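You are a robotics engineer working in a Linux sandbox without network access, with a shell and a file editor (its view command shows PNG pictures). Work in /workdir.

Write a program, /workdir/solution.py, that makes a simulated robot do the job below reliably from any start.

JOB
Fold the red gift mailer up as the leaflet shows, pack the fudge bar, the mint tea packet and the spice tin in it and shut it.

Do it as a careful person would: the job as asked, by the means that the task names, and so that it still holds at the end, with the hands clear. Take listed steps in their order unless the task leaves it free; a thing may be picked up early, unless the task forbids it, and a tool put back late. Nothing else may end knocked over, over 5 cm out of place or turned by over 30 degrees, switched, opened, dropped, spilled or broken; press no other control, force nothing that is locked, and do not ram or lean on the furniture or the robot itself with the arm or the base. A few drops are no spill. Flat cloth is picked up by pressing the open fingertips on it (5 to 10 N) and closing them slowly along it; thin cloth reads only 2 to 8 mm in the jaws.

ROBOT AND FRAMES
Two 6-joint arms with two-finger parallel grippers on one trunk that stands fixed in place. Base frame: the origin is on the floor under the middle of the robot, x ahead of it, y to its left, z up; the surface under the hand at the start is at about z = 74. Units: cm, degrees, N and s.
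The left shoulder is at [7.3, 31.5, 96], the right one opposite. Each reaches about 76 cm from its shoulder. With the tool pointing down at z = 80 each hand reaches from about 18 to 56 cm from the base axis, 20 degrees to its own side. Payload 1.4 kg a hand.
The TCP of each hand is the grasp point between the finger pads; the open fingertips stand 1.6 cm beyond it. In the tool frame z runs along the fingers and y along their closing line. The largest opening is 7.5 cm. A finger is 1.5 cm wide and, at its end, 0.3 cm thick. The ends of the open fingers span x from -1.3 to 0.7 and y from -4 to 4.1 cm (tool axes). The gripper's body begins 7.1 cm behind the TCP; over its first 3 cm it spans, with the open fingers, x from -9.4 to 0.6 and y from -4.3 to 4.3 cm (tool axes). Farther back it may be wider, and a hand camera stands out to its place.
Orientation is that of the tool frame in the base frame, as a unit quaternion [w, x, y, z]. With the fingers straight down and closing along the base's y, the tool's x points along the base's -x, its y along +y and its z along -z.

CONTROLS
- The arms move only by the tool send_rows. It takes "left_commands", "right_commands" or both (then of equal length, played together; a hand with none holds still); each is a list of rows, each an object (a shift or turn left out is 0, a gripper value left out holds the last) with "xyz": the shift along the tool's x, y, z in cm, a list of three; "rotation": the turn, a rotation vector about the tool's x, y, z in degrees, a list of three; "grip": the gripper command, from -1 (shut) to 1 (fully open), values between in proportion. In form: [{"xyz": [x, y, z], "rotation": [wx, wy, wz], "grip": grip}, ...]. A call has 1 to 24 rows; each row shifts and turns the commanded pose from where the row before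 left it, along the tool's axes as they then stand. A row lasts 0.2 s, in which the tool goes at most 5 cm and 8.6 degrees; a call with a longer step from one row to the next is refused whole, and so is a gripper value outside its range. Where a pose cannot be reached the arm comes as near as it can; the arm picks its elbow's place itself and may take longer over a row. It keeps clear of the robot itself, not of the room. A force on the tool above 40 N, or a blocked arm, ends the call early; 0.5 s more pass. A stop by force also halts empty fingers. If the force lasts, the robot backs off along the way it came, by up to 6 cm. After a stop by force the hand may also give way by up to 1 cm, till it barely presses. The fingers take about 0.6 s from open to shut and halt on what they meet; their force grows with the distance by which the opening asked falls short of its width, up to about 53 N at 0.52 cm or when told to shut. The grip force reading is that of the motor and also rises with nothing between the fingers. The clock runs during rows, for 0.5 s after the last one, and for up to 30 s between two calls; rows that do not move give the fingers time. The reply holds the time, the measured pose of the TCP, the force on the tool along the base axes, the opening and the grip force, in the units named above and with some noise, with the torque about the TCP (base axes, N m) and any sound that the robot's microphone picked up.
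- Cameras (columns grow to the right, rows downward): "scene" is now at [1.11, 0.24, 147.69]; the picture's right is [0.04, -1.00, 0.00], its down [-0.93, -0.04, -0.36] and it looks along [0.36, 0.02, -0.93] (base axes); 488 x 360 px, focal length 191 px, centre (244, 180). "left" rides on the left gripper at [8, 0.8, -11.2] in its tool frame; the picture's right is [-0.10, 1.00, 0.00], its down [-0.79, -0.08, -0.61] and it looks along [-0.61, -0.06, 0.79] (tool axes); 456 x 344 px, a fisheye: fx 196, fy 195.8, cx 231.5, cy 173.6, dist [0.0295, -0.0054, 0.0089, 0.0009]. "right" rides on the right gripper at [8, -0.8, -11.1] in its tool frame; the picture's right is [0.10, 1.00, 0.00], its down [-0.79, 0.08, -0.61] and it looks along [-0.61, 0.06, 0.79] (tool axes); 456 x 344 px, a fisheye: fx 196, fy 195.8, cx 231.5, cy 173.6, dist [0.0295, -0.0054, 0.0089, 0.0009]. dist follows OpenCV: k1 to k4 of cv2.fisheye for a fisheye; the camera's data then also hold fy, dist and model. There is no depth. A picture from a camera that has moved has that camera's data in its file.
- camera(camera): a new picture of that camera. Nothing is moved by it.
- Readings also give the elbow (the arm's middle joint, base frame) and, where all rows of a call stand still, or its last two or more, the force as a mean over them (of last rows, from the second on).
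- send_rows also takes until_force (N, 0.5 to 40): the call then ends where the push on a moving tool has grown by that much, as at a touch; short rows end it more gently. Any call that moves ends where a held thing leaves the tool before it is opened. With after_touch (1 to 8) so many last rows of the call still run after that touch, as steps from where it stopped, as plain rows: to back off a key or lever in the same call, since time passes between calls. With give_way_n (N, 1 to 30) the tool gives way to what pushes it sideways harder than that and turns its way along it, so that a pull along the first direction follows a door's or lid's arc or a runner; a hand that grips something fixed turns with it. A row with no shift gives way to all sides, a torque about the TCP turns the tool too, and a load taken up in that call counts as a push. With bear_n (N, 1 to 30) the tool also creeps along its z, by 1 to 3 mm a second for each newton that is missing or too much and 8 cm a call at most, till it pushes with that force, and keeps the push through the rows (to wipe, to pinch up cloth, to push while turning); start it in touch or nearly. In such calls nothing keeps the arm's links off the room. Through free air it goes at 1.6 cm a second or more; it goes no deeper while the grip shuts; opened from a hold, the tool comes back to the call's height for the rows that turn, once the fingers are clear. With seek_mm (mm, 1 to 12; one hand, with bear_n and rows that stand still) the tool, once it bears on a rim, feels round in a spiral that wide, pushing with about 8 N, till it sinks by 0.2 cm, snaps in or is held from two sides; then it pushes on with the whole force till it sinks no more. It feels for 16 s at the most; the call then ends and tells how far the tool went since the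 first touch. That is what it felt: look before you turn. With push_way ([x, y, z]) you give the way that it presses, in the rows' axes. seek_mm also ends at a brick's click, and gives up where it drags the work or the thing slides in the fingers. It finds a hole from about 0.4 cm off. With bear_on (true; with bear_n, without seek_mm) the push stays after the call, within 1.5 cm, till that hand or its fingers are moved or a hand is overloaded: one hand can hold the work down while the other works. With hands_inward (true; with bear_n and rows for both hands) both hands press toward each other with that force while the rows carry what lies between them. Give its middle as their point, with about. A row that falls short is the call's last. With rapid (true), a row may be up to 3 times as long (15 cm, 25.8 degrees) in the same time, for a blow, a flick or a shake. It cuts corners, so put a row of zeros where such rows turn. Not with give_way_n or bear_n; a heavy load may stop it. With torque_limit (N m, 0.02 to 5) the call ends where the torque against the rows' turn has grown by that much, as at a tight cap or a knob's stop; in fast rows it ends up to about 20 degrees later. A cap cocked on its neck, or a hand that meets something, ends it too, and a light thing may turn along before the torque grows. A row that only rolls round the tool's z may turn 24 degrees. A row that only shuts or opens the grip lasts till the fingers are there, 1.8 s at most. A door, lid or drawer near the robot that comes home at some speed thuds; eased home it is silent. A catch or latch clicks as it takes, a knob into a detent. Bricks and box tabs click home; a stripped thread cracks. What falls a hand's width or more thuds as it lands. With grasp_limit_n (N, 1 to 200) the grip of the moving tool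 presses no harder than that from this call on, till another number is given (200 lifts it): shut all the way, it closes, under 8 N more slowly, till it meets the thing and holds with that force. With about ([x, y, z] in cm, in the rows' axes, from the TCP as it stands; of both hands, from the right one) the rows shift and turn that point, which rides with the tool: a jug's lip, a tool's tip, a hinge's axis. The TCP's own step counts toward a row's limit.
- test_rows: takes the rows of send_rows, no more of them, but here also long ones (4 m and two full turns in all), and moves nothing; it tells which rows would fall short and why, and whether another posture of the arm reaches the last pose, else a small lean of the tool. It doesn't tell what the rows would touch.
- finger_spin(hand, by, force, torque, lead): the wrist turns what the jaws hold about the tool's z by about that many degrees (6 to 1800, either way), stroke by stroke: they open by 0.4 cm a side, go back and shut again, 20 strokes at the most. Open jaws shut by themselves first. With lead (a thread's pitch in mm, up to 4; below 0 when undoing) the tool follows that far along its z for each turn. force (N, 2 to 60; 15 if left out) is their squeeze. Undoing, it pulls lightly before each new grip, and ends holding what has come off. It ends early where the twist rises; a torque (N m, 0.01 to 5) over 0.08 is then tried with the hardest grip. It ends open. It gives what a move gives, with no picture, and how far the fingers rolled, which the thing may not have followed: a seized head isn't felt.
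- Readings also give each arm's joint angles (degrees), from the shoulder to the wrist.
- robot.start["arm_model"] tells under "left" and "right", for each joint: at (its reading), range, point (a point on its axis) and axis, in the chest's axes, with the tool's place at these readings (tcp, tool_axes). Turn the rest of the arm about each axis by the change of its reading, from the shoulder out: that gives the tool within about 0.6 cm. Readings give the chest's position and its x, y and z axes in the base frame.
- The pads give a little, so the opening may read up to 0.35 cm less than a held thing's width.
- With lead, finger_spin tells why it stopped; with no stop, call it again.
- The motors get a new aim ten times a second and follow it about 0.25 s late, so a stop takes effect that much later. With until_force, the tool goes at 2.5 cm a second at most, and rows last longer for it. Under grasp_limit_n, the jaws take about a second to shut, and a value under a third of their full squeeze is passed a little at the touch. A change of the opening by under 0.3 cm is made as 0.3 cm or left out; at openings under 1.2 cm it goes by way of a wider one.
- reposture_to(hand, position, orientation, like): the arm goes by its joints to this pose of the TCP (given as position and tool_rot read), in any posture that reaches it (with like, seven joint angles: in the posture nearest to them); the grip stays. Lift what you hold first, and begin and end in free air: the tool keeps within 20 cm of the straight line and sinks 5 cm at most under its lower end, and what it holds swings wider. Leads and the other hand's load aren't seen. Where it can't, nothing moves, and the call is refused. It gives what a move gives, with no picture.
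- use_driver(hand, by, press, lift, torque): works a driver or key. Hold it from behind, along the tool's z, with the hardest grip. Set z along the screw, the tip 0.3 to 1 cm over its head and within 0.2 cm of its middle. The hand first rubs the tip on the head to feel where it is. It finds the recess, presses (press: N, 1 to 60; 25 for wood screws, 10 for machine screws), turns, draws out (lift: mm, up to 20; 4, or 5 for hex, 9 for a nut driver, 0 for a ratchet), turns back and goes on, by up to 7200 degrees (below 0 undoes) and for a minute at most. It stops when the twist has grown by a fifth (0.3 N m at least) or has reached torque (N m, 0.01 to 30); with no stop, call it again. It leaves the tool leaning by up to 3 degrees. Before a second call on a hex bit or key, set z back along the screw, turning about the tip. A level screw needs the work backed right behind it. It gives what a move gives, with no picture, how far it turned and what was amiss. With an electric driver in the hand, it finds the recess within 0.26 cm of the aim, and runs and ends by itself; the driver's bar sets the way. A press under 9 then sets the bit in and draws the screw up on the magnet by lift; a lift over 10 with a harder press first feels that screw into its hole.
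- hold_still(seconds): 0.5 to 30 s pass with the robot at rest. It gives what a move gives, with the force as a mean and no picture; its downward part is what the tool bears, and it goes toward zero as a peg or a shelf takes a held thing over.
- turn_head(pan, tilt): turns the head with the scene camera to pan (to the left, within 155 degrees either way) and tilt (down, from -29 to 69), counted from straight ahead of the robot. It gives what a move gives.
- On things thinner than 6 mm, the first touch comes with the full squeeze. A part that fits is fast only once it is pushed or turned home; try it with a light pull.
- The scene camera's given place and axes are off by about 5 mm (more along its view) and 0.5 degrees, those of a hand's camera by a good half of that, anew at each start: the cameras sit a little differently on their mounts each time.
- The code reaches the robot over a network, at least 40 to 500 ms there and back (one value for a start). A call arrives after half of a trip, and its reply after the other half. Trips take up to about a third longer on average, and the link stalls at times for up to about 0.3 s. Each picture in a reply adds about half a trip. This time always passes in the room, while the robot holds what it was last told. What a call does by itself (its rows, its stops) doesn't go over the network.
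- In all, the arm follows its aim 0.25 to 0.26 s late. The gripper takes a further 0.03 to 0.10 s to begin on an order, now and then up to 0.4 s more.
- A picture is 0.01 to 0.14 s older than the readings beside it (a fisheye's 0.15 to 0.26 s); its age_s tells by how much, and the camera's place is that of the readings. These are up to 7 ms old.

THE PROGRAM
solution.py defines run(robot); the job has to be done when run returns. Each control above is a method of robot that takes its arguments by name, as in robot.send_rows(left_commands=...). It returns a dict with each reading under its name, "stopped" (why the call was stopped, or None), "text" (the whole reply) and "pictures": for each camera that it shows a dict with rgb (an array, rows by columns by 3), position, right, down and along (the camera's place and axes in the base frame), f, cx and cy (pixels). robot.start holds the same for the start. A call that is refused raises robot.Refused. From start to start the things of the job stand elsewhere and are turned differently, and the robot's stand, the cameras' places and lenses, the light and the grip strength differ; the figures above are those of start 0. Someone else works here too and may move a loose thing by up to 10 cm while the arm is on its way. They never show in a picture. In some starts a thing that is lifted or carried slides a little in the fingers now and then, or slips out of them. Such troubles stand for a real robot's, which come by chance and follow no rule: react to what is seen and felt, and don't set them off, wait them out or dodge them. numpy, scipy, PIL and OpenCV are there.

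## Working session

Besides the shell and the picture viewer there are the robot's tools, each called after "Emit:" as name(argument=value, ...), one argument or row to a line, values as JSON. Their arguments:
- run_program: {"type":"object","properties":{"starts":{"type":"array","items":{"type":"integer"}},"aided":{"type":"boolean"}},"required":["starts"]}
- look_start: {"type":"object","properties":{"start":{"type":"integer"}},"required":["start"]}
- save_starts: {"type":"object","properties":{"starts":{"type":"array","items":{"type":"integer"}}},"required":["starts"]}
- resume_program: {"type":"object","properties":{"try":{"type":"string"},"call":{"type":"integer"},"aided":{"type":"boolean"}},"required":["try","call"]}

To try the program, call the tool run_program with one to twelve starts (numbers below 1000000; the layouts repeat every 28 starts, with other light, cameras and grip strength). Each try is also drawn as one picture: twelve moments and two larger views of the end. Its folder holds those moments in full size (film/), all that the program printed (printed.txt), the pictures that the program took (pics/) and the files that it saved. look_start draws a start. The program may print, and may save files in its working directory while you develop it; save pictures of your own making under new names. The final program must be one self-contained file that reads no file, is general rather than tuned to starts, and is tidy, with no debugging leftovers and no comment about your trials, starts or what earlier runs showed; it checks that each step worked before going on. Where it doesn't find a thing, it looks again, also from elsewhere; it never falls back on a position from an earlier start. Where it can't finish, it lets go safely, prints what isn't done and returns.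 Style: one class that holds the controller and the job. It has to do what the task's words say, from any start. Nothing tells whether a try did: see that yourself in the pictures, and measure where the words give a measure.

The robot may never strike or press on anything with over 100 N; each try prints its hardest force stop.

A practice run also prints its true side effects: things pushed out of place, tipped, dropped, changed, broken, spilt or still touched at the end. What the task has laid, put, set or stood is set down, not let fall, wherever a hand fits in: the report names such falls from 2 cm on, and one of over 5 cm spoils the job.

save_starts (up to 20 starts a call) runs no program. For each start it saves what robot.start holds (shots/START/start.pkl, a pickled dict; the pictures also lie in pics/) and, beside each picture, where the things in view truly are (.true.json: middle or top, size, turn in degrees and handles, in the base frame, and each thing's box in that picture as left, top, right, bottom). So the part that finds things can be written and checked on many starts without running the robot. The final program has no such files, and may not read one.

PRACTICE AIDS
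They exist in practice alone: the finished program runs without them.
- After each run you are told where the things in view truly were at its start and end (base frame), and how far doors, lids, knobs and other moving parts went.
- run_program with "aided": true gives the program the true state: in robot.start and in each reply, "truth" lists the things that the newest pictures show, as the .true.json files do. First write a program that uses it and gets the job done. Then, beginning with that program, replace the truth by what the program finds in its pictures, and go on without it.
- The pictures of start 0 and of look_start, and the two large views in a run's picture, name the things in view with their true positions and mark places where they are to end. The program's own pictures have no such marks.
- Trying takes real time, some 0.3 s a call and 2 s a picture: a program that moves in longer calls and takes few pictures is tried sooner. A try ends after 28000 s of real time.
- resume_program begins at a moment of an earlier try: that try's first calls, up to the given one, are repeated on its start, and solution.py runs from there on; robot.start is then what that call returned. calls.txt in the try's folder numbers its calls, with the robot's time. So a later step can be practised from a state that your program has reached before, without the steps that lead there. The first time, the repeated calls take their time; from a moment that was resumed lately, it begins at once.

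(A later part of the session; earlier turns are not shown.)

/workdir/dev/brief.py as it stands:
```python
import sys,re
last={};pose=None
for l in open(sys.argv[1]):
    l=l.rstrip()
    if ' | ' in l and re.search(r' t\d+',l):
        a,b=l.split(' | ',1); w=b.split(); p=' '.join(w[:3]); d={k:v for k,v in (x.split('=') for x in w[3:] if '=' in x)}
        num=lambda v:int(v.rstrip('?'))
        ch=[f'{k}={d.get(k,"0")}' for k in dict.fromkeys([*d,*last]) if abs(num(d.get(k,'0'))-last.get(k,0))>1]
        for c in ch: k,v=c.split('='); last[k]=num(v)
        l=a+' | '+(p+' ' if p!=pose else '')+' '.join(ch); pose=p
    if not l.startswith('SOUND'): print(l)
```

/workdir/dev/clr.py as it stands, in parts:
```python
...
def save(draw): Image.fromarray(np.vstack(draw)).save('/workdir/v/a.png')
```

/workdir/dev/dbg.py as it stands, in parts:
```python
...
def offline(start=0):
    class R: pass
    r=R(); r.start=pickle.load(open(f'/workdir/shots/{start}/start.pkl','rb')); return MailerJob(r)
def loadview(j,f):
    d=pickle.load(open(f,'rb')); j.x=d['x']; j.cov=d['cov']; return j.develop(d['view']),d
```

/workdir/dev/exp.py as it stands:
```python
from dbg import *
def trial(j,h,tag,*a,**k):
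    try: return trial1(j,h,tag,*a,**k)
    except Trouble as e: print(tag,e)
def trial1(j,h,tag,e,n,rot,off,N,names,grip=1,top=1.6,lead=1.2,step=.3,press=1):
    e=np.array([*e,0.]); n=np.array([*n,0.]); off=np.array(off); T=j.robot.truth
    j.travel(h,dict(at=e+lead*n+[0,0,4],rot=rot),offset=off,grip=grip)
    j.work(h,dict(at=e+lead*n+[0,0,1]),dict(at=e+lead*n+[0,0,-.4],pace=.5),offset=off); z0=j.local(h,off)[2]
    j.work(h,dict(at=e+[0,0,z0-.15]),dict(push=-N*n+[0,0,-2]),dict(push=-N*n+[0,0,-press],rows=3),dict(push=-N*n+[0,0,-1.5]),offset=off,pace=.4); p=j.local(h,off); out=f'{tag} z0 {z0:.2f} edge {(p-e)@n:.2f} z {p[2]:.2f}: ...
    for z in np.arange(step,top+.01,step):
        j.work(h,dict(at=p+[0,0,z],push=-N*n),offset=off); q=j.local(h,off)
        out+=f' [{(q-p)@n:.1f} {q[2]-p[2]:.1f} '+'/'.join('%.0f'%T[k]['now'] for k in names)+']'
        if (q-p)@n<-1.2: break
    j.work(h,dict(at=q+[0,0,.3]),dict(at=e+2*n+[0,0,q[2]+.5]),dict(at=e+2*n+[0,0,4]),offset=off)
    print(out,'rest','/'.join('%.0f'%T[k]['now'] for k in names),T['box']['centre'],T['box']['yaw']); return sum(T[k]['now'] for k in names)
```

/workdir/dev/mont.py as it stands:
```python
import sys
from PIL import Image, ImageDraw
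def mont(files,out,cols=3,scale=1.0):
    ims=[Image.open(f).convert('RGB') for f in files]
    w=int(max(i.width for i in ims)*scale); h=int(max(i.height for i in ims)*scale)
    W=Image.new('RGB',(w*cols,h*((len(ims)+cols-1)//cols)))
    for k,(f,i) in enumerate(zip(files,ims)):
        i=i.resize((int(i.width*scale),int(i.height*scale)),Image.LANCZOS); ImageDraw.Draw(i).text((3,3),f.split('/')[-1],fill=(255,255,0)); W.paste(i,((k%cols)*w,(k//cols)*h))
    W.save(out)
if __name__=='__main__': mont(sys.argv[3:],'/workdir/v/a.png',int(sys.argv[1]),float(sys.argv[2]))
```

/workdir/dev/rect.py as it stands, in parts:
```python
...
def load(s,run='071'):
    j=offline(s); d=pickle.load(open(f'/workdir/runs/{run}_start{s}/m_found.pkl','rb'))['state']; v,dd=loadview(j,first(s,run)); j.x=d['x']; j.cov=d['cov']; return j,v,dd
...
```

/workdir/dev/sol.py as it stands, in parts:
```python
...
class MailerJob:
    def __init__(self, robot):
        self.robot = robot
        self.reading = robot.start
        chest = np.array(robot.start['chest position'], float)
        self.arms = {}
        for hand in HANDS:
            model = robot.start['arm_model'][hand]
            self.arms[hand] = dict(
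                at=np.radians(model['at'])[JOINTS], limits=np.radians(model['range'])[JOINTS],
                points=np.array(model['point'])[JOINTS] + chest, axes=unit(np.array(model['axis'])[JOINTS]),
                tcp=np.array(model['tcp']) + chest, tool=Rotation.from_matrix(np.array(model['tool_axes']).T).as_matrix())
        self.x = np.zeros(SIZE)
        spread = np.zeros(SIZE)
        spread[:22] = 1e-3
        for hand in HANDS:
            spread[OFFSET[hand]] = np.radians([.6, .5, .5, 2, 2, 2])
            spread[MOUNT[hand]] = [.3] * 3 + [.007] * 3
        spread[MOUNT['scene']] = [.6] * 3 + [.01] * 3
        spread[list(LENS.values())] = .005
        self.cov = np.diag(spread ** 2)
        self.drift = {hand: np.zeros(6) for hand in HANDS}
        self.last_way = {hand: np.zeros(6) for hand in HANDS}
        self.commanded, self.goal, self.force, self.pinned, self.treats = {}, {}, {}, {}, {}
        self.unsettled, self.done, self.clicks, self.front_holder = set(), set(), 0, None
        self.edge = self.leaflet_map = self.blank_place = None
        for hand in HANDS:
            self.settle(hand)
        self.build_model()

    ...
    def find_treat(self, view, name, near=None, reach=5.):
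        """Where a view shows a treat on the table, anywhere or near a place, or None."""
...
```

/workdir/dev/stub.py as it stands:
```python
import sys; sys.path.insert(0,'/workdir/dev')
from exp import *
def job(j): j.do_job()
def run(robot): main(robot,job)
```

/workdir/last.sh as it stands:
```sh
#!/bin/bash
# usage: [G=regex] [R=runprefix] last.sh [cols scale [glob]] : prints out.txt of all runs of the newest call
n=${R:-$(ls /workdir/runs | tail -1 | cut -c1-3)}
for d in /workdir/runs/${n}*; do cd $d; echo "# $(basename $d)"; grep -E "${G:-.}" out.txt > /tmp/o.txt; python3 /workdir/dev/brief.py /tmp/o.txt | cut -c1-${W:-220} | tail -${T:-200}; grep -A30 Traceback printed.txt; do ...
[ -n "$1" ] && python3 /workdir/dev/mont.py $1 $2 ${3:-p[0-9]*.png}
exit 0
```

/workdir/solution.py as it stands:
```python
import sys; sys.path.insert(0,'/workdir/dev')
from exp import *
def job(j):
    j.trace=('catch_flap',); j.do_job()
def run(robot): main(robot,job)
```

Emit:
resume_program(
  try="087_start0",
  call=551,
  aided=true,
)

```text
start 0: the program ran to its end; ended at 1022 s after 26 calls; force stops 0; side effects: none; picture: runs/088_start0/film.png
truly, at the start (base frame, cm): red gift mailer middle [32.0, 9.2, 74.1], turned -108.0 degrees; fudge bar middle [42.1, 36.6, 74.9], turned 139.0 degrees; red gift mailer inside top [32.4, 9.0, 74.3], turned -108.0 degrees; mint tea packet middle [54.6, 30.0, 74.9], turned -149.0 degrees; spice tin middle [58.2, -20.1, 74.9], turned -178.0 degrees; red gift mailer right outer wall middle [28.0, -3.2, 74.1], turned to -0.0 degrees (shut 90.0, open 0.0); red gift mailer right wall top middle [26.8, -7.0, 74.1], turned to 0.0 degrees (shut 90.0, open 0.0); red gift mailer right inner wall middle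 [25.6, -10.7, 74.1], turned to 0.0 degrees (shut 90.0, open 0.0); red gift mailer right front ear middle [19.7, 1.0, 74.1], turned to -0.0 degrees (shut 90.0, open 0.0); red gift mailer right back ear middle [37.2, -4.6, 74.1], turned to 0.0 degrees (shut 90.0, open 0.0); red gift mailer front wall middle [23.2, 12.0, 74.1], turned to -0.0 degrees (shut 90.0, open 0.0); red gift mailer back wall middle [40.9, 6.3, 74.1], turned to -0.0 degrees (shut 90.0, open 0.0); red gift mailer right lid wing middle [46.2, -6.9, 74.1], turned to 0.0 degrees (shut 90.0, open 0.0); red gift mailer lid middle [49.6, 3.5, 74.1], turned to -0.0 degrees (shut 90.0, open 0.0); red gift mailer left front ear middle [26.8, 22.9, 74.1], turned to -0.0 degrees (shut 90.0, open 0.0); red gift mailer left outer wall middle [36.0, 21.5, 74.1], turned to -0.0 degrees (shut 90.0, open 0.0)
truly, at the end (base frame, cm): red gift mailer middle [40.8, -0.2, 74.1], turned -89.0 degrees; red gift mailer inside top [41.2, -0.2, 74.3], turned -89.0 degrees; red gift mailer right wall top middle [41.0, -9.2, 81.5], turned to 80.3 degrees (shut 90.0, open 0.0); red gift mailer right outer wall middle [41.0, -9.6, 77.8], turned to 89.7 degrees (shut 90.0, open 0.0); red gift mailer right inner wall middle [41.0, -8.9, 78.0], turned to 99.0 degrees (shut 90.0, open 0.0); red gift mailer left wall top middle [40.7, 8.8, 81.5], turned to 80.4 degrees (shut 90.0, open 0.0); red gift mailer right lid wing middle [41.2, -8.1, 78.5], turned to 95.6 degrees (shut 90.0, open 0.0); red gift mailer left front ear middle [37.5, 8.7, 77.7], turned to 89.5 degrees (shut 90.0, open 0.0); red gift mailer right back ear middle [44.0, -9.2, 77.6], turned to 89.5 degrees (shut 90.0, open 0.0); red gift mailer left outer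 wall middle [40.6, 9.1, 77.8], turned to 89.7 degrees (shut 90.0, open 0.0); red gift mailer left inner wall middle [40.7, 8.4, 78.0], turned to 98.9 degrees (shut 90.0, open 0.0); red gift mailer left lid wing middle [40.9, 7.6, 78.5], turned to 98.4 degrees (shut 90.0, open 0.0); red gift mailer left back ear middle [43.7, 8.8, 77.6], turned to 89.5 degrees (shut 90.0, open 0.0)
truly, parts that move: red gift mailer right outer wall turns from 90 (shut) to 0 (open) degrees: -0 at the start, -0 to 89.9 on the way, 89.7 at the end; red gift mailer right wall top turns from 90 (shut) to 0 (open) degrees: 0 at the start, 0 to 80.3 on the way, 80.3 at the end; red gift mailer right inner wall turns from 90 (shut) to 0 (open) degrees: 0 at the start, 0 to 109.3 on the way, 99 at the end; red gift mailer right front ear turns from 90 (shut) to 0 (open) degrees: -0 at the start, -0 to 89.5 on the way, 89.5 at the end; red gift mailer right back ear turns from 90 (shut) to 0 (open) degrees: 0 at the start, 0 to 89.6 on the way, 89.5 at the end; red gift mailer front wall turns from 90 (shut) to 0 (open) degrees: -0 at the start, -0 to 91.1 on the way, 89.4 at the end; red gift mailer back wall turns from 90 (shut) to 0 (open) degrees: -0 at the start, -0 to 91 on the way, 91 at the end; red gift mailer right lid wing turns from 90 (shut) to 0 (open) degrees: 0 at the start, 0 to 163.2 on the way, 95.6 at the end
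```

```bash
cd /workdir; W=150 T=3000 ./last.sh | grep -v '^==\|seen\|gripped\| set d\| held d\|L pack\|L take' | head -150
```

```text
# 088_start0
551 >> the lid is not shut | 40.1,0.3,74.1 -89 t0 front=91 back=89 lid=-27 flap=72? lfe=90 lbe=90 lw=99 lo=90 lt=80 li=99 rfe=89? rbe=89? rw=96 ro=90 
553  . -0.0,-0.0,-0.0 d 3.5,8.7,22.2 at 3.4,8.5,22.3 F 4,-9,-2 | ro=93 rt=84
554  . -0.0,-0.0,-1.0 d 3.5,5.2,20.9 at 3.8,5.4,20.6 F -2,11,2 | lid=-18 flap=78
555  . -0.0,-0.0,-2.5 d 3.5,3.7,18.6 at 3.8,3.6,18.2 F -1,9,2 | lid=-16 flap=108
556  . -0.0,-0.0,-3.5 d 3.5,4.0,16.8 at 3.4,3.4,17.4 F 0,-1,8 | flap=114
557  . -0.0,-0.0,-3.5 d 3.5,2.9,16.6 at 3.1,2.6,17.2 F -1,7,5 | lid=-4
557 w 3.79 d 3.5,2.9,16.6 at 3.1,2.6,17.2 F -1,7,5 | 
562 w 3.85 d 3.5,0.9,15.7 at 3.1,1.0,16.5 F -1,7,5 | 40.4,0.2,74.1 -90 t0 back=91 lid=7 ro=90 rt=80
563 w 3.85 d 3.5,-0.5,14.7 at 3.1,-0.5,15.5 F -1,5,5 | lid=19
564 w 3.85 d 3.5,-1.6,13.5 at 3.1,-1.8,14.4 F -0,4,5 | lid=29
565 w 3.84 d 3.5,-2.6,12.2 at 3.1,-3.3,12.7 F 0,4,4 | lid=44
566 w 3.83 d 3.5,-3.2,11.0 at 3.2,-4.2,10.8 F -2,3,2 | lid=58 flap=110
567 w 3.83 d 3.5,-3.6,9.7 at 3.5,-4.8,9.1 F -2,3,0 | 40.4,-0.1,74.1 -89 t0 lid=69 flap=106
STOP 568 stopped in row 3 (right hand): the held thing left the tool; the commanded pose is now the measured one
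569 w 3.8 d 3.5,-3.8,8.2 at 3.4,-4.7,7.8 F 1,-0,8 | 40.8,-0.2,74.1 -89 t0 lid=75 flap=102
571 pressed d 3.5,-1.0,7.6 at 3.5,-1.1,7.4 F 1,1,11 | front=89 lid=91 flap=88
575 L close_lid<step2 [] | 
```

```bash
cd /workdir; cp dev/stub.py solution.py; python3 -c "
from PIL import Image
a=Image.open('runs/088_start0/film.png'); print(a.size); w,h=a.size; a.crop((0,h*0.55,w,h)).save('/tmp/a.png')"
```

```text
(1280, 1000)
```

View /tmp/a.png

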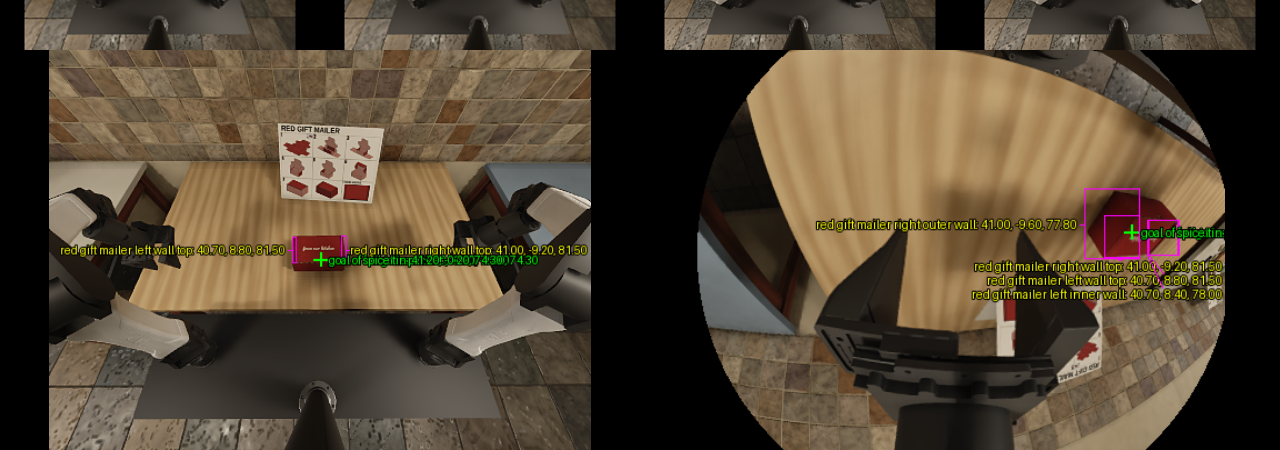

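Emit:
run_program(
  starts=[4,1,22],
  aided=true,
)

```text
start 4: the program ran to its end; ended at 227 s after 215 calls; force stops 0; side effects: none; picture: runs/089_start4/film.png
truly, at the start (base frame, cm): red gift mailer middle [42.1, 13.7, 74.1], turned -111.0 degrees; fudge bar middle [53.1, 40.7, 74.9], turned -31.0 degrees; red gift mailer inside top [42.5, 13.6, 74.3], turned -111.0 degrees; mint tea packet middle [67.7, 33.7, 74.9], turned -96.0 degrees; spice tin middle [45.9, -17.2, 74.9], turned 94.0 degrees; red gift mailer right inner wall middle [34.6, -5.8, 74.1], turned to 0.0 degrees (shut 90.0, open 0.0); red gift mailer right wall top middle [36.0, -2.1, 74.1], turned to 0.0 degrees (shut 90.0, open 0.0); red gift mailer right front ear middle [29.5, 6.3, 74.1], turned to -0.0 degrees (shut 90.0, open 0.0); red gift mailer right outer wall middle [37.5, 1.6, 74.1], turned to -0.0 degrees (shut 90.0, open 0.0); red gift mailer right back ear middle [46.5, -0.3, 74.1], turned to 0.0 degrees (shut 90.0, open 0.0); red gift mailer front wall middle [33.5, 17.1, 74.1], turned to -0.0 degrees (shut 90.0, open 0.0); red gift mailer back wall middle [50.8, 10.4, 74.1], turned to -0.0 degrees (shut 90.0, open 0.0); red gift mailer right lid wing middle [55.4, -3.1, 74.1], turned to 0.0 degrees (shut 90.0, open 0.0); red gift mailer left front ear middle [37.7, 27.8, 74.1], turned to -0.0 degrees (shut 90.0, open 0.0); red gift mailer lid middle [59.4, 7.1, 74.1], turned to -0.0 degrees (shut 90.0, open 0.0); red gift mailer left outer wall middle [46.8, 25.8, 74.1], turned to -0.0 degrees (shut 90.0, open 0.0)
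truly, at the end (base frame, cm): red gift mailer middle [42.1, 13.7, 74.1], turned -111.0 degrees; fudge bar middle [53.1, 40.7, 74.9], turned -31.0 degrees; red gift mailer inside top [42.5, 13.6, 74.3], turned -111.0 degrees; mint tea packet middle [67.7, 33.7, 74.9], turned -96.0 degrees; spice tin middle [54.6, -38.0, 74.9], turned 71.0 degrees; red gift mailer left front ear middle [37.7, 27.8, 74.1], turned to -0.0 degrees (shut 90.0, open 0.0); red gift mailer left inner wall middle [49.7, 33.2, 74.1], turned to 0.0 degrees (shut 90.0, open 0.0); red gift mailer left wall top middle [48.3, 29.6, 74.1], turned to 0.0 degrees (shut 90.0, open 0.0); red gift mailer left outer wall middle [46.8, 25.8, 74.1], turned to -0.0 degrees (shut 90.0, open 0.0); red gift mailer front wall middle [33.5, 17.1, 74.1], turned to -0.0 degrees (shut 90.0, open 0.0); red gift mailer left back ear middle [54.8, 21.2, 74.1], turned to 0.0 degrees (shut 90.0, open 0.0); red gift mailer right front ear middle [29.5, 6.3, 74.1], turned to -0.0 degrees (shut 90.0, open 0.0); red gift mailer back wall middle [50.8, 10.4, 74.1], turned to -0.0 degrees (shut 90.0, open 0.0); red gift mailer right inner wall middle [34.6, -5.8, 74.1], turned to 0.0 degrees (shut 90.0, open 0.0)
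truly, parts that move: red gift mailer right inner wall turns from 90 (shut) to 0 (open) degrees: 0 at the start, 0 to 0 on the way, 0 at the end; red gift mailer right wall top turns from 90 (shut) to 0 (open) degrees: 0 at the start, 0 to 0 on the way, 0 at the end; red gift mailer right front ear turns from 90 (shut) to 0 (open) degrees: -0 at the start, -0 to -0 on the way, -0 at the end; red gift mailer right outer wall turns from 90 (shut) to 0 (open) degrees: -0 at the start, -0 to -0 on the way, -0 at the end; red gift mailer right back ear turns from 90 (shut) to 0 (open) degrees: 0 at the start, 0 to 0 on the way, 0 at the end; red gift mailer front wall turns from 90 (shut) to 0 (open) degrees: -0 at the start, -0 to -0 on the way, -0 at the end; red gift mailer back wall turns from 90 (shut) to 0 (open) degrees: -0 at the start, -0 to -0 on the way, -0 at the end; red gift mailer right lid wing turns from 90 (shut) to 0 (open) degrees: 0 at the start, 0 to 0 on the way, 0 at the end

start 1: the program ran to its end; ended at 619 s after 345 calls; force stops 0; side effects: none; picture: runs/089_start1/film.png
truly, at the start (base frame, cm): red gift mailer middle [37.6, -14.2, 74.1], turned 31.0 degrees; fudge bar middle [45.9, 25.7, 74.9], turned -28.0 degrees; red gift mailer inside top [37.4, -13.9, 74.3], turned 31.0 degrees; mint tea packet middle [32.8, 25.8, 74.9], turned -66.0 degrees; spice tin middle [37.2, -45.2, 74.9], turned 127.0 degrees; red gift mailer left outer wall middle [26.5, -21.0, 74.1], turned to -0.0 degrees (shut 90.0, open 0.0); red gift mailer left back ear middle [23.0, -12.4, 74.1], turned to 0.0 degrees (shut 90.0, open 0.0); red gift mailer left wall top middle [23.1, -23.1, 74.1], turned to 0.0 degrees (shut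 90.0, open 0.0); red gift mailer right lid wing middle [37.4, 7.1, 74.1], turned to 0.0 degrees (shut 90.0, open 0.0); red gift mailer back wall middle [32.8, -6.3, 74.1], turned to -0.0 degrees (shut 90.0, open 0.0); red gift mailer tuck flap middle [23.5, 9.0, 74.1], turned to -0.0 degrees (shut 90.0, open 0.0); red gift mailer left front ear middle [32.5, -28.1, 74.1], turned to -0.0 degrees (shut 90.0, open 0.0); red gift mailer left inner wall middle [19.7, -25.1, 74.1], turned to 0.0 degrees (shut 90.0, open 0.0); red gift mailer lid middle [28.1, 1.5, 74.1], turned to -0.0 degrees (shut 90.0, open 0.0); red gift mailer front wall middle [42.4, -22.2, 74.1], turned to 0.0 degrees (shut 90.0, open 0.0); red gift mailer left lid wing middle [18.8, -4.2, 74.1], turned to 0.0 degrees (shut 90.0, open 0.0)
truly, at the end (base frame, cm): red gift mailer middle [39.7, 0.5, 74.1], turned -89.0 degrees; fudge bar middle [51.9, 37.1, 74.9], turned 9.0 degrees; red gift mailer inside top [40.1, 0.5, 74.3], turned -89.0 degrees; mint tea packet middle [36.3, 42.6, 74.9], turned 24.0 degrees; spice tin middle [37.2, -45.2, 74.9], turned 127.0 degrees; red gift mailer left inner wall middle [39.2, 21.4, 74.2], turned to -0.0 degrees (shut 90.0, open 0.0); red gift mailer left wall top middle [39.3, 17.5, 74.2], turned to -0.0 degrees (shut 90.0, open 0.0); red gift mailer right wall top middle [40.0, -13.4, 80.2], turned to 36.5 degrees (shut 90.0, open 0.0); red gift mailer left front ear middle [32.9, 11.8, 77.6], turned to 0.0 degrees (shut 90.0, open 0.0); red gift mailer left outer wall middle [39.4, 13.5, 74.2], turned to 0.0 degrees (shut 90.0, open 0.0); red gift mailer right inner wall middle [39.9, -10.0, 81.7], turned to 72.8 degrees (shut 90.0, open 0.0); red gift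 mailer right outer wall middle [39.9, -11.1, 77.0], turned to 51.3 degrees (shut 90.0, open 0.0); red gift mailer right front ear middle [35.8, -8.6, 78.2], turned to 89.3 degrees (shut 90.0, open 0.0); red gift mailer left lid wing middle [49.8, 11.6, 86.0], turned to 1.3 degrees (shut 90.0, open 0.0); red gift mailer left back ear middle [46.7, 12.1, 77.3], turned to -9.7 degrees (shut 90.0, open 0.0); red gift mailer right lid wing middle [50.4, -10.2, 85.9], turned to -1.5 degrees (shut 90.0, open 0.0)
truly, parts that move: red gift mailer left outer wall turns from 90 (shut) to 0 (open) degrees: -0 at the start, -0 to 2.7 on the way, 0 at the end; red gift mailer left back ear turns from 90 (shut) to 0 (open) degrees: 0 at the start, -29 to 0 on the way, -9.7 at the end; red gift mailer left wall top turns from 90 (shut) to 0 (open) degrees: 0 at the start, 0 to 0 on the way, -0 at the end; red gift mailer right lid wing turns from 90 (shut) to 0 (open) degrees: 0 at the start, -3.6 to 0 on the way, -1.5 at the end; red gift mailer back wall turns from 90 (shut) to 0 (open) degrees: -0 at the start, -0 to 148.6 on the way, 68.2 at the end; red gift mailer tuck flap turns from 90 (shut) to 0 (open) degrees: -0 at the start, -0.3 to 0.3 on the way, 0.3 at the end; red gift mailer left front ear turns from 90 (shut) to 0 (open) degrees: -0 at the start, -0 to -0 on the way, 0 at the end; red gift mailer left inner wall turns from 90 (shut) to 0 (open) degrees: 0 at the start, 0 to 0 on the way, -0 at the end

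start 22: the program ran to its end; ended at 231 s after 143 calls; force stops 0; side effects: treats is still touched; picture: runs/089_start22/film.png
truly, at the start (base frame, cm): red gift mailer middle [35.8, 8.1, 74.1], turned -74.0 degrees; fudge bar middle [63.1, 30.7, 74.9], turned -159.0 degrees; red gift mailer inside top [36.2, 8.2, 74.3], turned -74.0 degrees; mint tea packet middle [53.6, 45.8, 74.9], turned 141.0 degrees; spice tin middle [51.3, -27.8, 74.9], turned -23.0 degrees; red gift mailer left wall top middle [31.1, 24.4, 74.1], turned to 0.0 degrees (shut 90.0, open 0.0); red gift mailer left outer wall middle [32.2, 20.6, 74.1], turned to -0.0 degrees (shut 90.0, open 0.0); red gift mailer right front ear middle [30.2, -5.5, 74.1], turned to -0.0 degrees (shut 90.0, open 0.0); red gift mailer left inner wall middle [30.0, 28.2, 74.1], turned to 0.0 degrees (shut 90.0, open 0.0); red gift mailer front wall middle [26.9, 5.5, 74.1], turned to -0.0 degrees (shut 90.0, open 0.0); red gift mailer left back ear middle [41.4, 21.7, 74.1], turned to 0.0 degrees (shut 90.0, open 0.0); red gift mailer left front ear middle [23.8, 16.6, 74.1], turned to -0.0 degrees (shut 90.0, open 0.0); red gift mailer right outer wall middle [39.4, -4.4, 74.1], turned to -0.0 degrees (shut 90.0, open 0.0); red gift mailer right wall top middle [40.5, -8.2, 74.1], turned to 0.0 degrees (shut 90.0, open 0.0); red gift mailer right inner wall middle [41.6, -12.0, 74.1], turned to 0.0 degrees (shut 90.0, open 0.0); red gift mailer back wall middle [44.7, 10.7, 74.1], turned to -0.0 degrees (shut 90.0, open 0.0)
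truly, at the end (base frame, cm): red gift mailer middle [39.7, 2.1, 74.1], turned -94.0 degrees; fudge bar middle [63.1, 30.7, 74.9], turned -159.0 degrees; red gift mailer inside top [40.1, 2.1, 74.3], turned -94.0 degrees; spice tin middle [55.0, -35.5, 74.9], turned -31.0 degrees; red gift mailer left outer wall middle [40.6, 15.1, 74.2], turned to 0.1 degrees (shut 90.0, open 0.0); red gift mailer back wall middle [48.5, 1.6, 76.0], turned to 29.7 degrees (shut 90.0, open 0.0); red gift mailer left back ear middle [49.2, 13.1, 75.9], turned to -0.2 degrees (shut 90.0, open 0.0); red gift mailer right lid wing middle [55.6, -9.9, 80.5], turned to 1.2 degrees (shut 90.0, open 0.0); red gift mailer front wall middle [30.5, 2.8, 75.0], turned to 13.2 degrees (shut 90.0, open 0.0); red gift mailer left front ear middle [31.4, 14.2, 75.0], turned to 0.0 degrees (shut 90.0, open 0.0); red gift mailer left wall top middle [40.8, 19.1, 74.2], turned to -0.2 degrees (shut 90.0, open 0.0); red gift mailer left inner wall middle [41.1, 23.0, 74.2], turned to -0.1 degrees (shut 90.0, open 0.0); red gift mailer right back ear middle [47.6, -9.9, 75.9], turned to 0.5 degrees (shut 90.0, open 0.0); red gift mailer lid middle [56.4, 1.0, 80.5], turned to -0.2 degrees (shut 90.0, open 0.0); red gift mailer right outer wall middle [38.8, -10.8, 74.2], turned to 0.3 degrees (shut 90.0, open 0.0); red gift mailer left lid wing middle [57.1, 11.9, 80.5], turned to -0.0 degrees (shut 90.0, open 0.0)
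truly, parts that move: red gift mailer left wall top turns from 90 (shut) to 0 (open) degrees: 0 at the start, -0.2 to 0 on the way, -0.2 at the end; red gift mailer left outer wall turns from 90 (shut) to 0 (open) degrees: -0 at the start, -0 to 2.6 on the way, 0.1 at the end; red gift mailer right front ear turns from 90 (shut) to 0 (open) degrees: -0 at the start, -0 to -0 on the way, 0 at the end; red gift mailer left inner wall turns from 90 (shut) to 0 (open) degrees: 0 at the start, -0.1 to 0 on the way, -0.1 at the end; red gift mailer front wall turns from 90 (shut) to 0 (open) degrees: -0 at the start, -0 to 31.9 on the way, 13.2 at the end; red gift mailer left back ear turns from 90 (shut) to 0 (open) degrees: 0 at the start, -1 to 0 on the way, -0.2 at the end; red gift mailer left front ear turns from 90 (shut) to 0 (open) degrees: -0 at the start, -0 to -0 on the way, 0 at the end; red gift mailer right outer wall turns from 90 (shut) to 0 (open) degrees: -0 at the start, -0 to 2.6 on the way, 0.3 at the end
```

```bash
cd /workdir; ls runs | tail -4; for d in runs/089*; do echo $d; stat -c '%y %n' $d/out.txt $d/solution.py; tail -4 $d/out.txt | cut -c1-200; done
```

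```text
088_start0
089_start1
089_start22
089_start4
runs/089_start1
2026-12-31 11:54:19.806789580 +0000 runs/089_start1/out.txt
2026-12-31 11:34:26.434379650 +0000 runs/089_start1/solution.py
345 >> the right side is not latched | 39.7,0.5,74.1 -89 t0 front=76 back=68 lid=-2 lbe=-10 rfe=89 rbe=102? ro=51 rt=37 ri=73
== 345 call 345 t=618.5
ABORT the right side is not latched
== end call 345 t=618.5
runs/089_start22
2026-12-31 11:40:12.490820554 +0000 runs/089_start22/out.txt
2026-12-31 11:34:26.454803529 +0000 runs/089_start22/solution.py
Refused: 1.0026666666666668 is not a number from -1 to 1

== end call 142 t=230.8
runs/089_start4
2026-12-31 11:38:33.658328565 +0000 runs/089_start4/out.txt
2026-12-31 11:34:26.436492650 +0000 runs/089_start4/solution.py
215 >> the front wall is not up | 42.1,13.7,74.1 -111 t0 
== 215 call 215 t=226.6
ABORT the front wall is not up
== end call 215 t=226.6
```

```bash
cd /workdir; R=089_start4 W=150 ./last.sh | grep -v '^==' | head -40;  R=089_start22 W=170 ./last.sh | grep -v '^==\|seen\|gripped\| set d\| held d\|plan\|pushed' | tail -32; R=089_start1 W=170 T=500 ./last.sh | grep -v '^==\|seen\|gripped\| set d\|plan\|pushed\|L align' | tail -90
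```

```text
# 089_start4
0 >> the blank is not found | 42.1,13.7,74.1 -111 t0 
36 calibrated 0.97 | 
bias [-1.65  0.52  1.35] edge [28.5  -0.04] place (np.complex128(39+0j), np.float64(-1.5707963267948966))
36 >> the front wall is not up | 
49 spice tin [ 46.  -16.4   0. ] seen [ 44.9 -16.4   0. ] 0.76 (0, 28) | 
52 spice tin [ 44.9 -16.4   0. ] seen [ 44.7 -16.3   0. ] 0.55 (0, 28) | 
56 gripped 5.24 6.5 0.2 d 27.4,14.2,0.5 at 27.5,14.2,0.5 F -1,0,-1 | 
58 set d 43.8,29.5,0.4 at 43.8,29.4,0.3 F -1,1,5 | 
69 fudge bar [ 51.1  41.4 151.1] seen [ 51.6  41.5 151.1] 0.57 (0, 28) | 
72 fudge bar [ 51.6  41.5 151.1] seen None 0.27 (0, 28) | 
81 fudge bar [ 51.1  41.4 151.1] seen [ 50.5  42.1 148.9] 0.57 (0, 28) | 
84 fudge bar [ 50.5  42.1 148.9] seen None 0.27 (0, 28) | 
93 fudge bar [ 51.1  41.4 148.9] seen [ 50.4  42.3 148.9] 0.55 (0, 28) | 
96 fudge bar [ 50.4  42.3 148.9] seen None 0.28 (0, 28) | 
105 fudge bar [ 51.1  41.4 151.1] seen [ 51.4  41.7 151.1] 0.58 (0, 28) | 
108 fudge bar [ 51.4  41.7 151.1] seen None 0.27 (0, 28) | 
117 fudge bar [ 51.1  41.4 148.9] seen [ 51.8  41.3 146.8] 0.54 (0, 28) | 
120 fudge bar [ 51.8  41.3 146.8] seen None 0.26 (0, 28) | 
129 fudge bar [ 51.1  41.4 148.9] seen [ 50.8  42.  148.9] 0.54 (0, 28) | 
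132 fudge bar [ 50.8  42.  148.9] seen None 0.29 (0, 28) | 
135 TROUBLE the fudge bar cannot be moved aside | 
136 L insist<insist [] | 
136 >> the front wall is not up | 
148 fudge bar [ 51.1  41.4 151.1] seen [ 51.2  41.7 148.9] 0.58 (0, 28) | 
151 fudge bar [ 51.2  41.7 148.9] seen None 0.28 (0, 28) | 
160 fudge bar [ 51.1  41.4 151.1] seen [ 50.5  42.2 151.1] 0.59 (0, 28) | 
163 fudge bar [ 50.5  42.2 151.1] seen None 0.27 (0, 28) | 
172 fudge bar [ 51.1  41.4 148.9] seen [ 51.1  41.8 148.9] 0.52 (0, 28) | 
175 fudge bar [ 51.1  41.8 148.9] seen None 0.25 (0, 28) | 
184 fudge bar [ 51.1  41.4 151.1] seen [ 51.9  41.5 151.1] 0.57 (0, 28) | 
187 fudge bar [ 51.9  41.5 151.1] seen None 0.28 (0, 28) | 
196 fudge bar [ 51.1  41.4 148.9] seen [ 51.6  41.5 148.9] 0.53 (0, 28) | 
199 fudge bar [ 51.6  41.5 148.9] seen None 0.27 (0, 28) | 
208 fudge bar [ 51.1  41.4 148.9] seen [ 50.8  42.  148.9] 0.54 (0, 28) | 
211 fudge bar [ 50.8  42.  148.9] seen None 0.28 (0, 28) | 
214 TROUBLE the fudge bar cannot be moved aside | 
215 L insist<insist [] | 
215 >> the front wall is not up | 
ABORT the front wall is not up
89 L hold<crease_back [] | 38.6,0.2,74.1 -88 t0 
89 hold 20 d -0.0,-2.5,0.3 at -0.6,-3.0,-0.0 F -2,-1,23 | 
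91 seated d 10.2,22.7,-0.0 at 9.4,22.1,-0.0 F 2,3,-2 | 
93 lifted d 10.2,16.9,12.9 at 10.1,14.9,11.9 F -2,10,0 | back=3
99 L crease_back<raise_front [] | 
100 >> the front wall is not up | 38.5,0.3,74.4 -88 t3 
106 L hold<crease_back [] | 38.5,0.3,74.1 -88 t0 
106 hold 20 d 0.1,-2.4,0.3 at -0.6,-2.9,-0.0 F -3,-2,26 | 
108 seated d 10.2,22.7,-0.0 at 9.7,22.0,0.0 F -0,13,-1 | 
110 lifted d 10.2,16.9,12.9 at 9.9,16.4,12.4 F -2,11,-0 | back=42 lid=11 rw=6
116 L crease_back<raise_front [] | back=13 lid=0 rw=0
117 >> the front wall is not up | 38.6,0.4,75.4 -88 t12 lid=-2
123 L hold<crease_front [] | 38.5,0.4,74.1 -88 t0 
123 hold 21 d 0.1,-7.8,0.3 at -0.5,-8.3,0.1 F -1,-1,26 | 
127 tipped d 9.9,0.2,22.0 at 10.2,0.1,21.6 F 0,7,2 | 37.6,0.4,77.2 -88 t32 front=32 back=67 lid=8 lo=2 rw=3 ro=2
135 L crease_front<raise_front [0.4,-0.4,1.9 tip9 front+18 back-13] | 37.0,1.3,77.5 -92 t32 front=13 back=31 lid=0 rw=0 lo=0 ro=0
135 >> the front wall is not up | 
141 L hold<fold_front [] | 39.7,2.1,74.1 -94 t0 
141 hold 21 d -3.0,0.8,0.3 at -3.8,0.6,0.2 F -3,-2,26 | 
141 TROUBLE the blank has moved | 
call last):
  File "/workdir/dev/sol.py", line 327, in send
self.note(self.robot.send_rows(**commands, **options))

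  File "/workdir/dev/dbg.py", line 32, in g
r=f(**kw); s.n+=1; s.see(r); s.last=r

Refused: 1.0026666666666668 is not a number from -1 to 1
# 089_start1
0 >> the blank is not found | 37.6,-14.2,74.1 31 t0 
36 calibrated 0.92 | 
bias [-0.99 -0.23 -0.27] edge [19.   -0.01] place (np.complex128(37.5+0j), np.float64(-1.5707963267948966))
36 >> the front wall is not up | 
STOP 56 stopped in row 6 (left hand): the held thing left the tool; the commanded pose is now the measured one
56 stopped in row 6 (left hand): the held thing left the tool; the commanded pose is now the measured one | 
103 L place_blank<raise_front [] | 
107 more d 14.9,-7.6,0.0 at 15.6,-7.1,0.1 F 9,-0,1 | 37.9,-20.2,74.1 7 t0 
112 more d -8.2,-6.6,-0.0 at -7.3,-7.6,0.3 F -3,-6,7 | 38.0,-15.2,74.2 4 t0 
118 more d -8.2,0.1,-0.0 at -7.8,-0.4,0.3 F -2,-7,9 | 39.1,-4.3,74.2 -8 t0 
135 more d 0.7,-12.0,-0.0 at 1.8,-10.7,0.4 F 4,3,0 | 38.0,0.6,74.2 -57 t0 
146 more d 18.6,-2.1,0.0 at 18.7,-0.9,0.3 F 3,4,1 | 37.7,3.4,74.2 -78 t0 
152 more d -8.8,21.8,-0.0 at -9.0,21.8,0.0 F -9,-7,5 | 37.9,1.2,74.2 -87 t0 
160 L hold<crease_back [] | 37.9,1.2,74.1 -87 t0 
160 hold 21 d -0.0,-2.5,0.3 at -0.1,-2.9,0.1 F 1,-2,24 | 
162 seated d -10.2,22.7,-0.0 at -9.6,22.1,-0.1 F -0,12,-1 | 
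164 lifted d -10.2,16.9,12.9 at -9.9,14.6,11.7 F 1,7,-1 | back=2
170 L crease_back<raise_front [] | 
171 >> the front wall is not up | 37.9,1.2,74.3 -87 t2 
177 L hold<crease_back [] | 38.0,1.3,74.1 -88 t0 
177 hold 21 d 0.1,-2.6,0.3 at 0.3,-2.7,0.0 F 1,-1,24 | 
179 seated d -10.2,22.7,-0.0 at -10.1,21.9,-0.1 F -3,5,-0 | 
181 lifted d -10.2,16.9,12.9 at -10.2,16.4,12.3 F -0,10,-1 | back=42 lid=12 lw=7
187 L crease_back<raise_front [] | back=13 lid=-2 lw=0
188 >> the front wall is not up | 38.1,1.3,75.3 -88 t12 
194 L hold<crease_front [] | 38.0,1.3,74.1 -88 t0 
194 hold 21 d 0.0,-7.8,0.3 at 0.3,-8.0,0.2 F 0,-2,25 | 
198 tipped d -9.9,0.2,22.0 at -10.0,0.7,21.9 F -0,8,2 | 37.1,1.3,77.2 -88 t32 front=32 back=64 lid=8 lw=7 lo=2 ro=2
206 L crease_front<raise_front [front+5] | 36.8,0.9,76.9 -84 t28 front=14 back=28 lid=0 lw=0 lo=0 ro=0
206 >> the front wall is not up | lid=6
212 L hold<fold_front [] | 36.0,0.8,74.2 -84 t0 lid=0
212 hold 21 d 4.0,4.3,0.3 at 4.4,4.8,0.0 F 1,-0,22 | 
215 over d -4.0,-1.7,4.1 at -4.3,-2.0,3.8 F -3,-7,4 | 37.0,1.4,74.1 -90 t0 front=127
216 held d -4.0,-1.7,4.1 at -4.3,-1.8,3.8 F -2,-7,4 | 37.0,1.4,74.2 -90 t0 front=129
221 L fold_front<raise_front [front-6] | 37.0,1.5,74.2 -90 t0 front=76
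222 >> the back wall is not up | 37.7,1.4,76.8 -90 t28 
228 L hold<fold_back [] | 37.0,1.4,74.2 -90 t0 back=25 lid=2
228 hold 26 d 20.6,-0.1,0.3 at 20.7,0.2,0.0 F -1,-3,28 | 
232 swept d -9.9,-5.1,10.8 at -10.0,-5.6,10.4 F -0,6,0 | back=134 lid=6 lw=3
234 slid d -7.0,1.8,4.8 at -6.8,0.1,5.0 F -1,-6,8 | 37.1,1.4,74.1 -90 t0 back=139 lid=2 lbe=-6 rbe=-6 lw=0
235 over d -7.0,0.7,3.7 at -6.8,-0.1,4.6 F -5,5,13 | back=143 lbe=-12 rbe=-12
236 urged 6 d -7.0,0.7,3.7 at -6.9,-0.3,4.4 F -4,3,12 | back=145 lbe=-19 rbe=-19
238 back d -11.0,3.5,5.8 at -10.4,4.1,6.1 F 1,7,-1 | 37.1,1.4,74.2 -90 t0 back=109 lbe=-8 rbe=-13 lid=0
243 L fold_back<raise_rear [] | back=87 lid=2 lbe=-10
244 >> the right back ear is not in | 37.1,1.4,74.1 -90 t0 
249 L take_front<fold_ear [] | lid=0
256 L take_front<fold_ear [] | 39.5,0.4,74.2 -90 t0 front=87 back=83
256 front held 0.23 d -3.0,-5.9,4.2 at -3.1,-6.4,3.7 F 1,-4,15 | 
259 over d 5.4,3.9,1.7 at 5.3,4.7,1.5 F 2,-4,6 | 39.5,0.4,74.1 -90 t0 back=66 rbe=171
260 held d 5.4,3.9,1.7 at 5.2,4.8,1.5 F 2,-5,5 | back=64
265 L fold_ear<step2 [rbe-6] | 39.5,0.4,74.2 -90 t0 rbe=102
265 >> the right front ear is not in | 
268 over d 5.7,-3.4,1.5 at 5.6,-3.4,1.1 F 1,4,-4 | rfe=153
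269 held d 5.7,-3.4,1.5 at 5.5,-3.3,1.2 F 1,5,-5 | 
274 L fold_ear<step2 [] | rfe=89
274 >> the right side is not latched | 
276 seated d 24.2,-3.0,-0.0 at 24.2,-2.6,0.0 F 9,-4,4 | 39.5,0.5,74.2 -90 t0 
277 lifted d 21.1,-3.0,6.1 at 21.8,-2.6,6.0 F 5,5,2 | rt=15 ri=33
284 L crease_side<close_side [] | rt=2 ri=14
284 >> the right side is not latched | 
286 opened d 12.7,13.0,11.4 at 12.9,13.7,11.3 F -2,-10,2 | back=51 lbe=-8 rw=-4
291 L open_wing<close_side [] | back=63 lbe=-10 rw=-2
293 straight d 7.3,6.4,4.5 at 8.4,8.0,5.3 F 8,9,0 | 39.6,0.7,74.1 -88 t0 back=80 rw=0
298 L straighten_back<close_side [back+6] | 39.7,0.8,74.2 -88 t0 back=77
300 under d 19.0,-2.3,1.1 at 18.9,-2.0,0.7 F 3,3,-4 | ro=8 rt=11 ri=27
301 up d 10.0,-2.3,6.6 at 9.7,-1.8,6.5 F 1,5,-3 | 39.7,0.9,74.2 -88 t0 ro=86 rt=4 ri=16
302 8 3.04 d 9.3,-2.3,9.6 at 9.1,-1.6,9.4 F -0,-1,-4 | 39.7,0.9,74.1 -88 t0 ro=89
303 35 3.33 d 8.3,-2.3,9.5 at 8.1,-1.8,9.3 F 6,6,1 | 39.7,0.9,74.2 -88 t0 rt=16 ri=27
304 55 3.36 d 7.7,-2.3,9.0 at 7.6,-1.8,8.8 F 5,-0,1 | 39.7,0.9,74.1 -88 t0 rfe=91 rt=36
305 75 3.36 d 7.3,-2.3,8.4 at 7.3,-1.8,7.9 F 3,1,0 | rt=70 ri=29
306 100 2.69 d 7.0,-2.3,7.5 at 6.9,-1.7,7.6 F 4,-4,9 | ri=32
307 120 2.74 d 6.7,-2.3,6.5 at 6.5,-1.5,6.6 F 3,-3,5 | rbe=93 rt=63 ri=68
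308 135 3.52 d 6.1,-2.3,5.1 at 6.0,-1.6,5.0 F 3,-3,3 | 39.7,0.9,74.2 -88 t0 rfe=89 rbe=89 rt=58 ri=85
309 150 3.24 d 6.3,-2.3,3.7 at 6.0,-1.6,3.9 F 4,-4,4 | 39.7,0.9,74.1 -88 t0 ri=94
312 squeezed 0.85 d 8.6,-1.3,1.1 at 8.7,-0.6,1.6 F -3,2,2 | ri=123
319 drawn 20 1.22 d 8.8,-1.3,3.6 at 8.8,-2.1,1.6 F -3,2,6 | 39.6,0.8,74.1 -88 t0 back=80 rt=54
323 pressed d 8.8,-0.5,7.8 at 7.8,-0.6,7.3 F -1,-0,25 | rbe=111 ro=58 rt=38 ri=79
329 L latch_side<close_side [rbe-12 ro+39 rt+41 ri+23] | 39.6,0.8,74.2 -88 t0 rbe=102 ro=52 ri=73
329 >> the right side is not latched | 
331 opened d 12.7,9.5,13.0 at 12.8,10.4,13.0 F -2,-8,1 | back=65 rw=-2
336 L open_wing<close_side [] | 
336 TROUBLE the right hand cannot reach [50.0, -16.0, 80.0] | 
345 L insist<insist [front+12] | 39.7,0.5,74.1 -89 t0 front=76 back=68 lid=-2 rw=0
345 >> the right side is not latched | 
ABORT the right side is not latched
```

```bash
cd /workdir/dev; ls ../runs/089_start4/p0[5-8]*.png; cat > d1.py <<'EOF'
from dbg import *
j=offline(4); st=pickle.load(open('../runs/089_start4/m_end.pkl','rb'))['state']; j.edge=st['edge']; j.leaflet_map=st['leaflet_map']
ims=[]
for f in ('p069_left','p072_left'):
    v,d=loadview(j,f'../runs/089_start4/{f}.pkl')
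    g=lambda a:np.repeat(np.clip(128+a*250,0,255).astype(np.uint8)[...,None],3,2)
    ims.append(np.hstack([v['rgb'],g(v['warm']),g(v['yellow'])*v['clear'][...,None]]))
    print(j.find_treat(v,'fudge bar',np.array([51.5,41.5,151])),j.score)
Image.fromarray(np.vstack(ims)).save('/tmp/a.png')
EOF
python3 d1.py
```

```text
../runs/089_start4/p052_right.png
../runs/089_start4/p063_scene.png
../runs/089_start4/p065_scene.png
../runs/089_start4/p069_left.png
../runs/089_start4/p072_left.png
../runs/089_start4/p077_scene.png
../runs/089_start4/p081_left.png
../runs/089_start4/p084_left.png
../runs/089_start4/p089_scene.png
[ 50.85  41.9  151.07] 0.5769646
None 0.2755109
```

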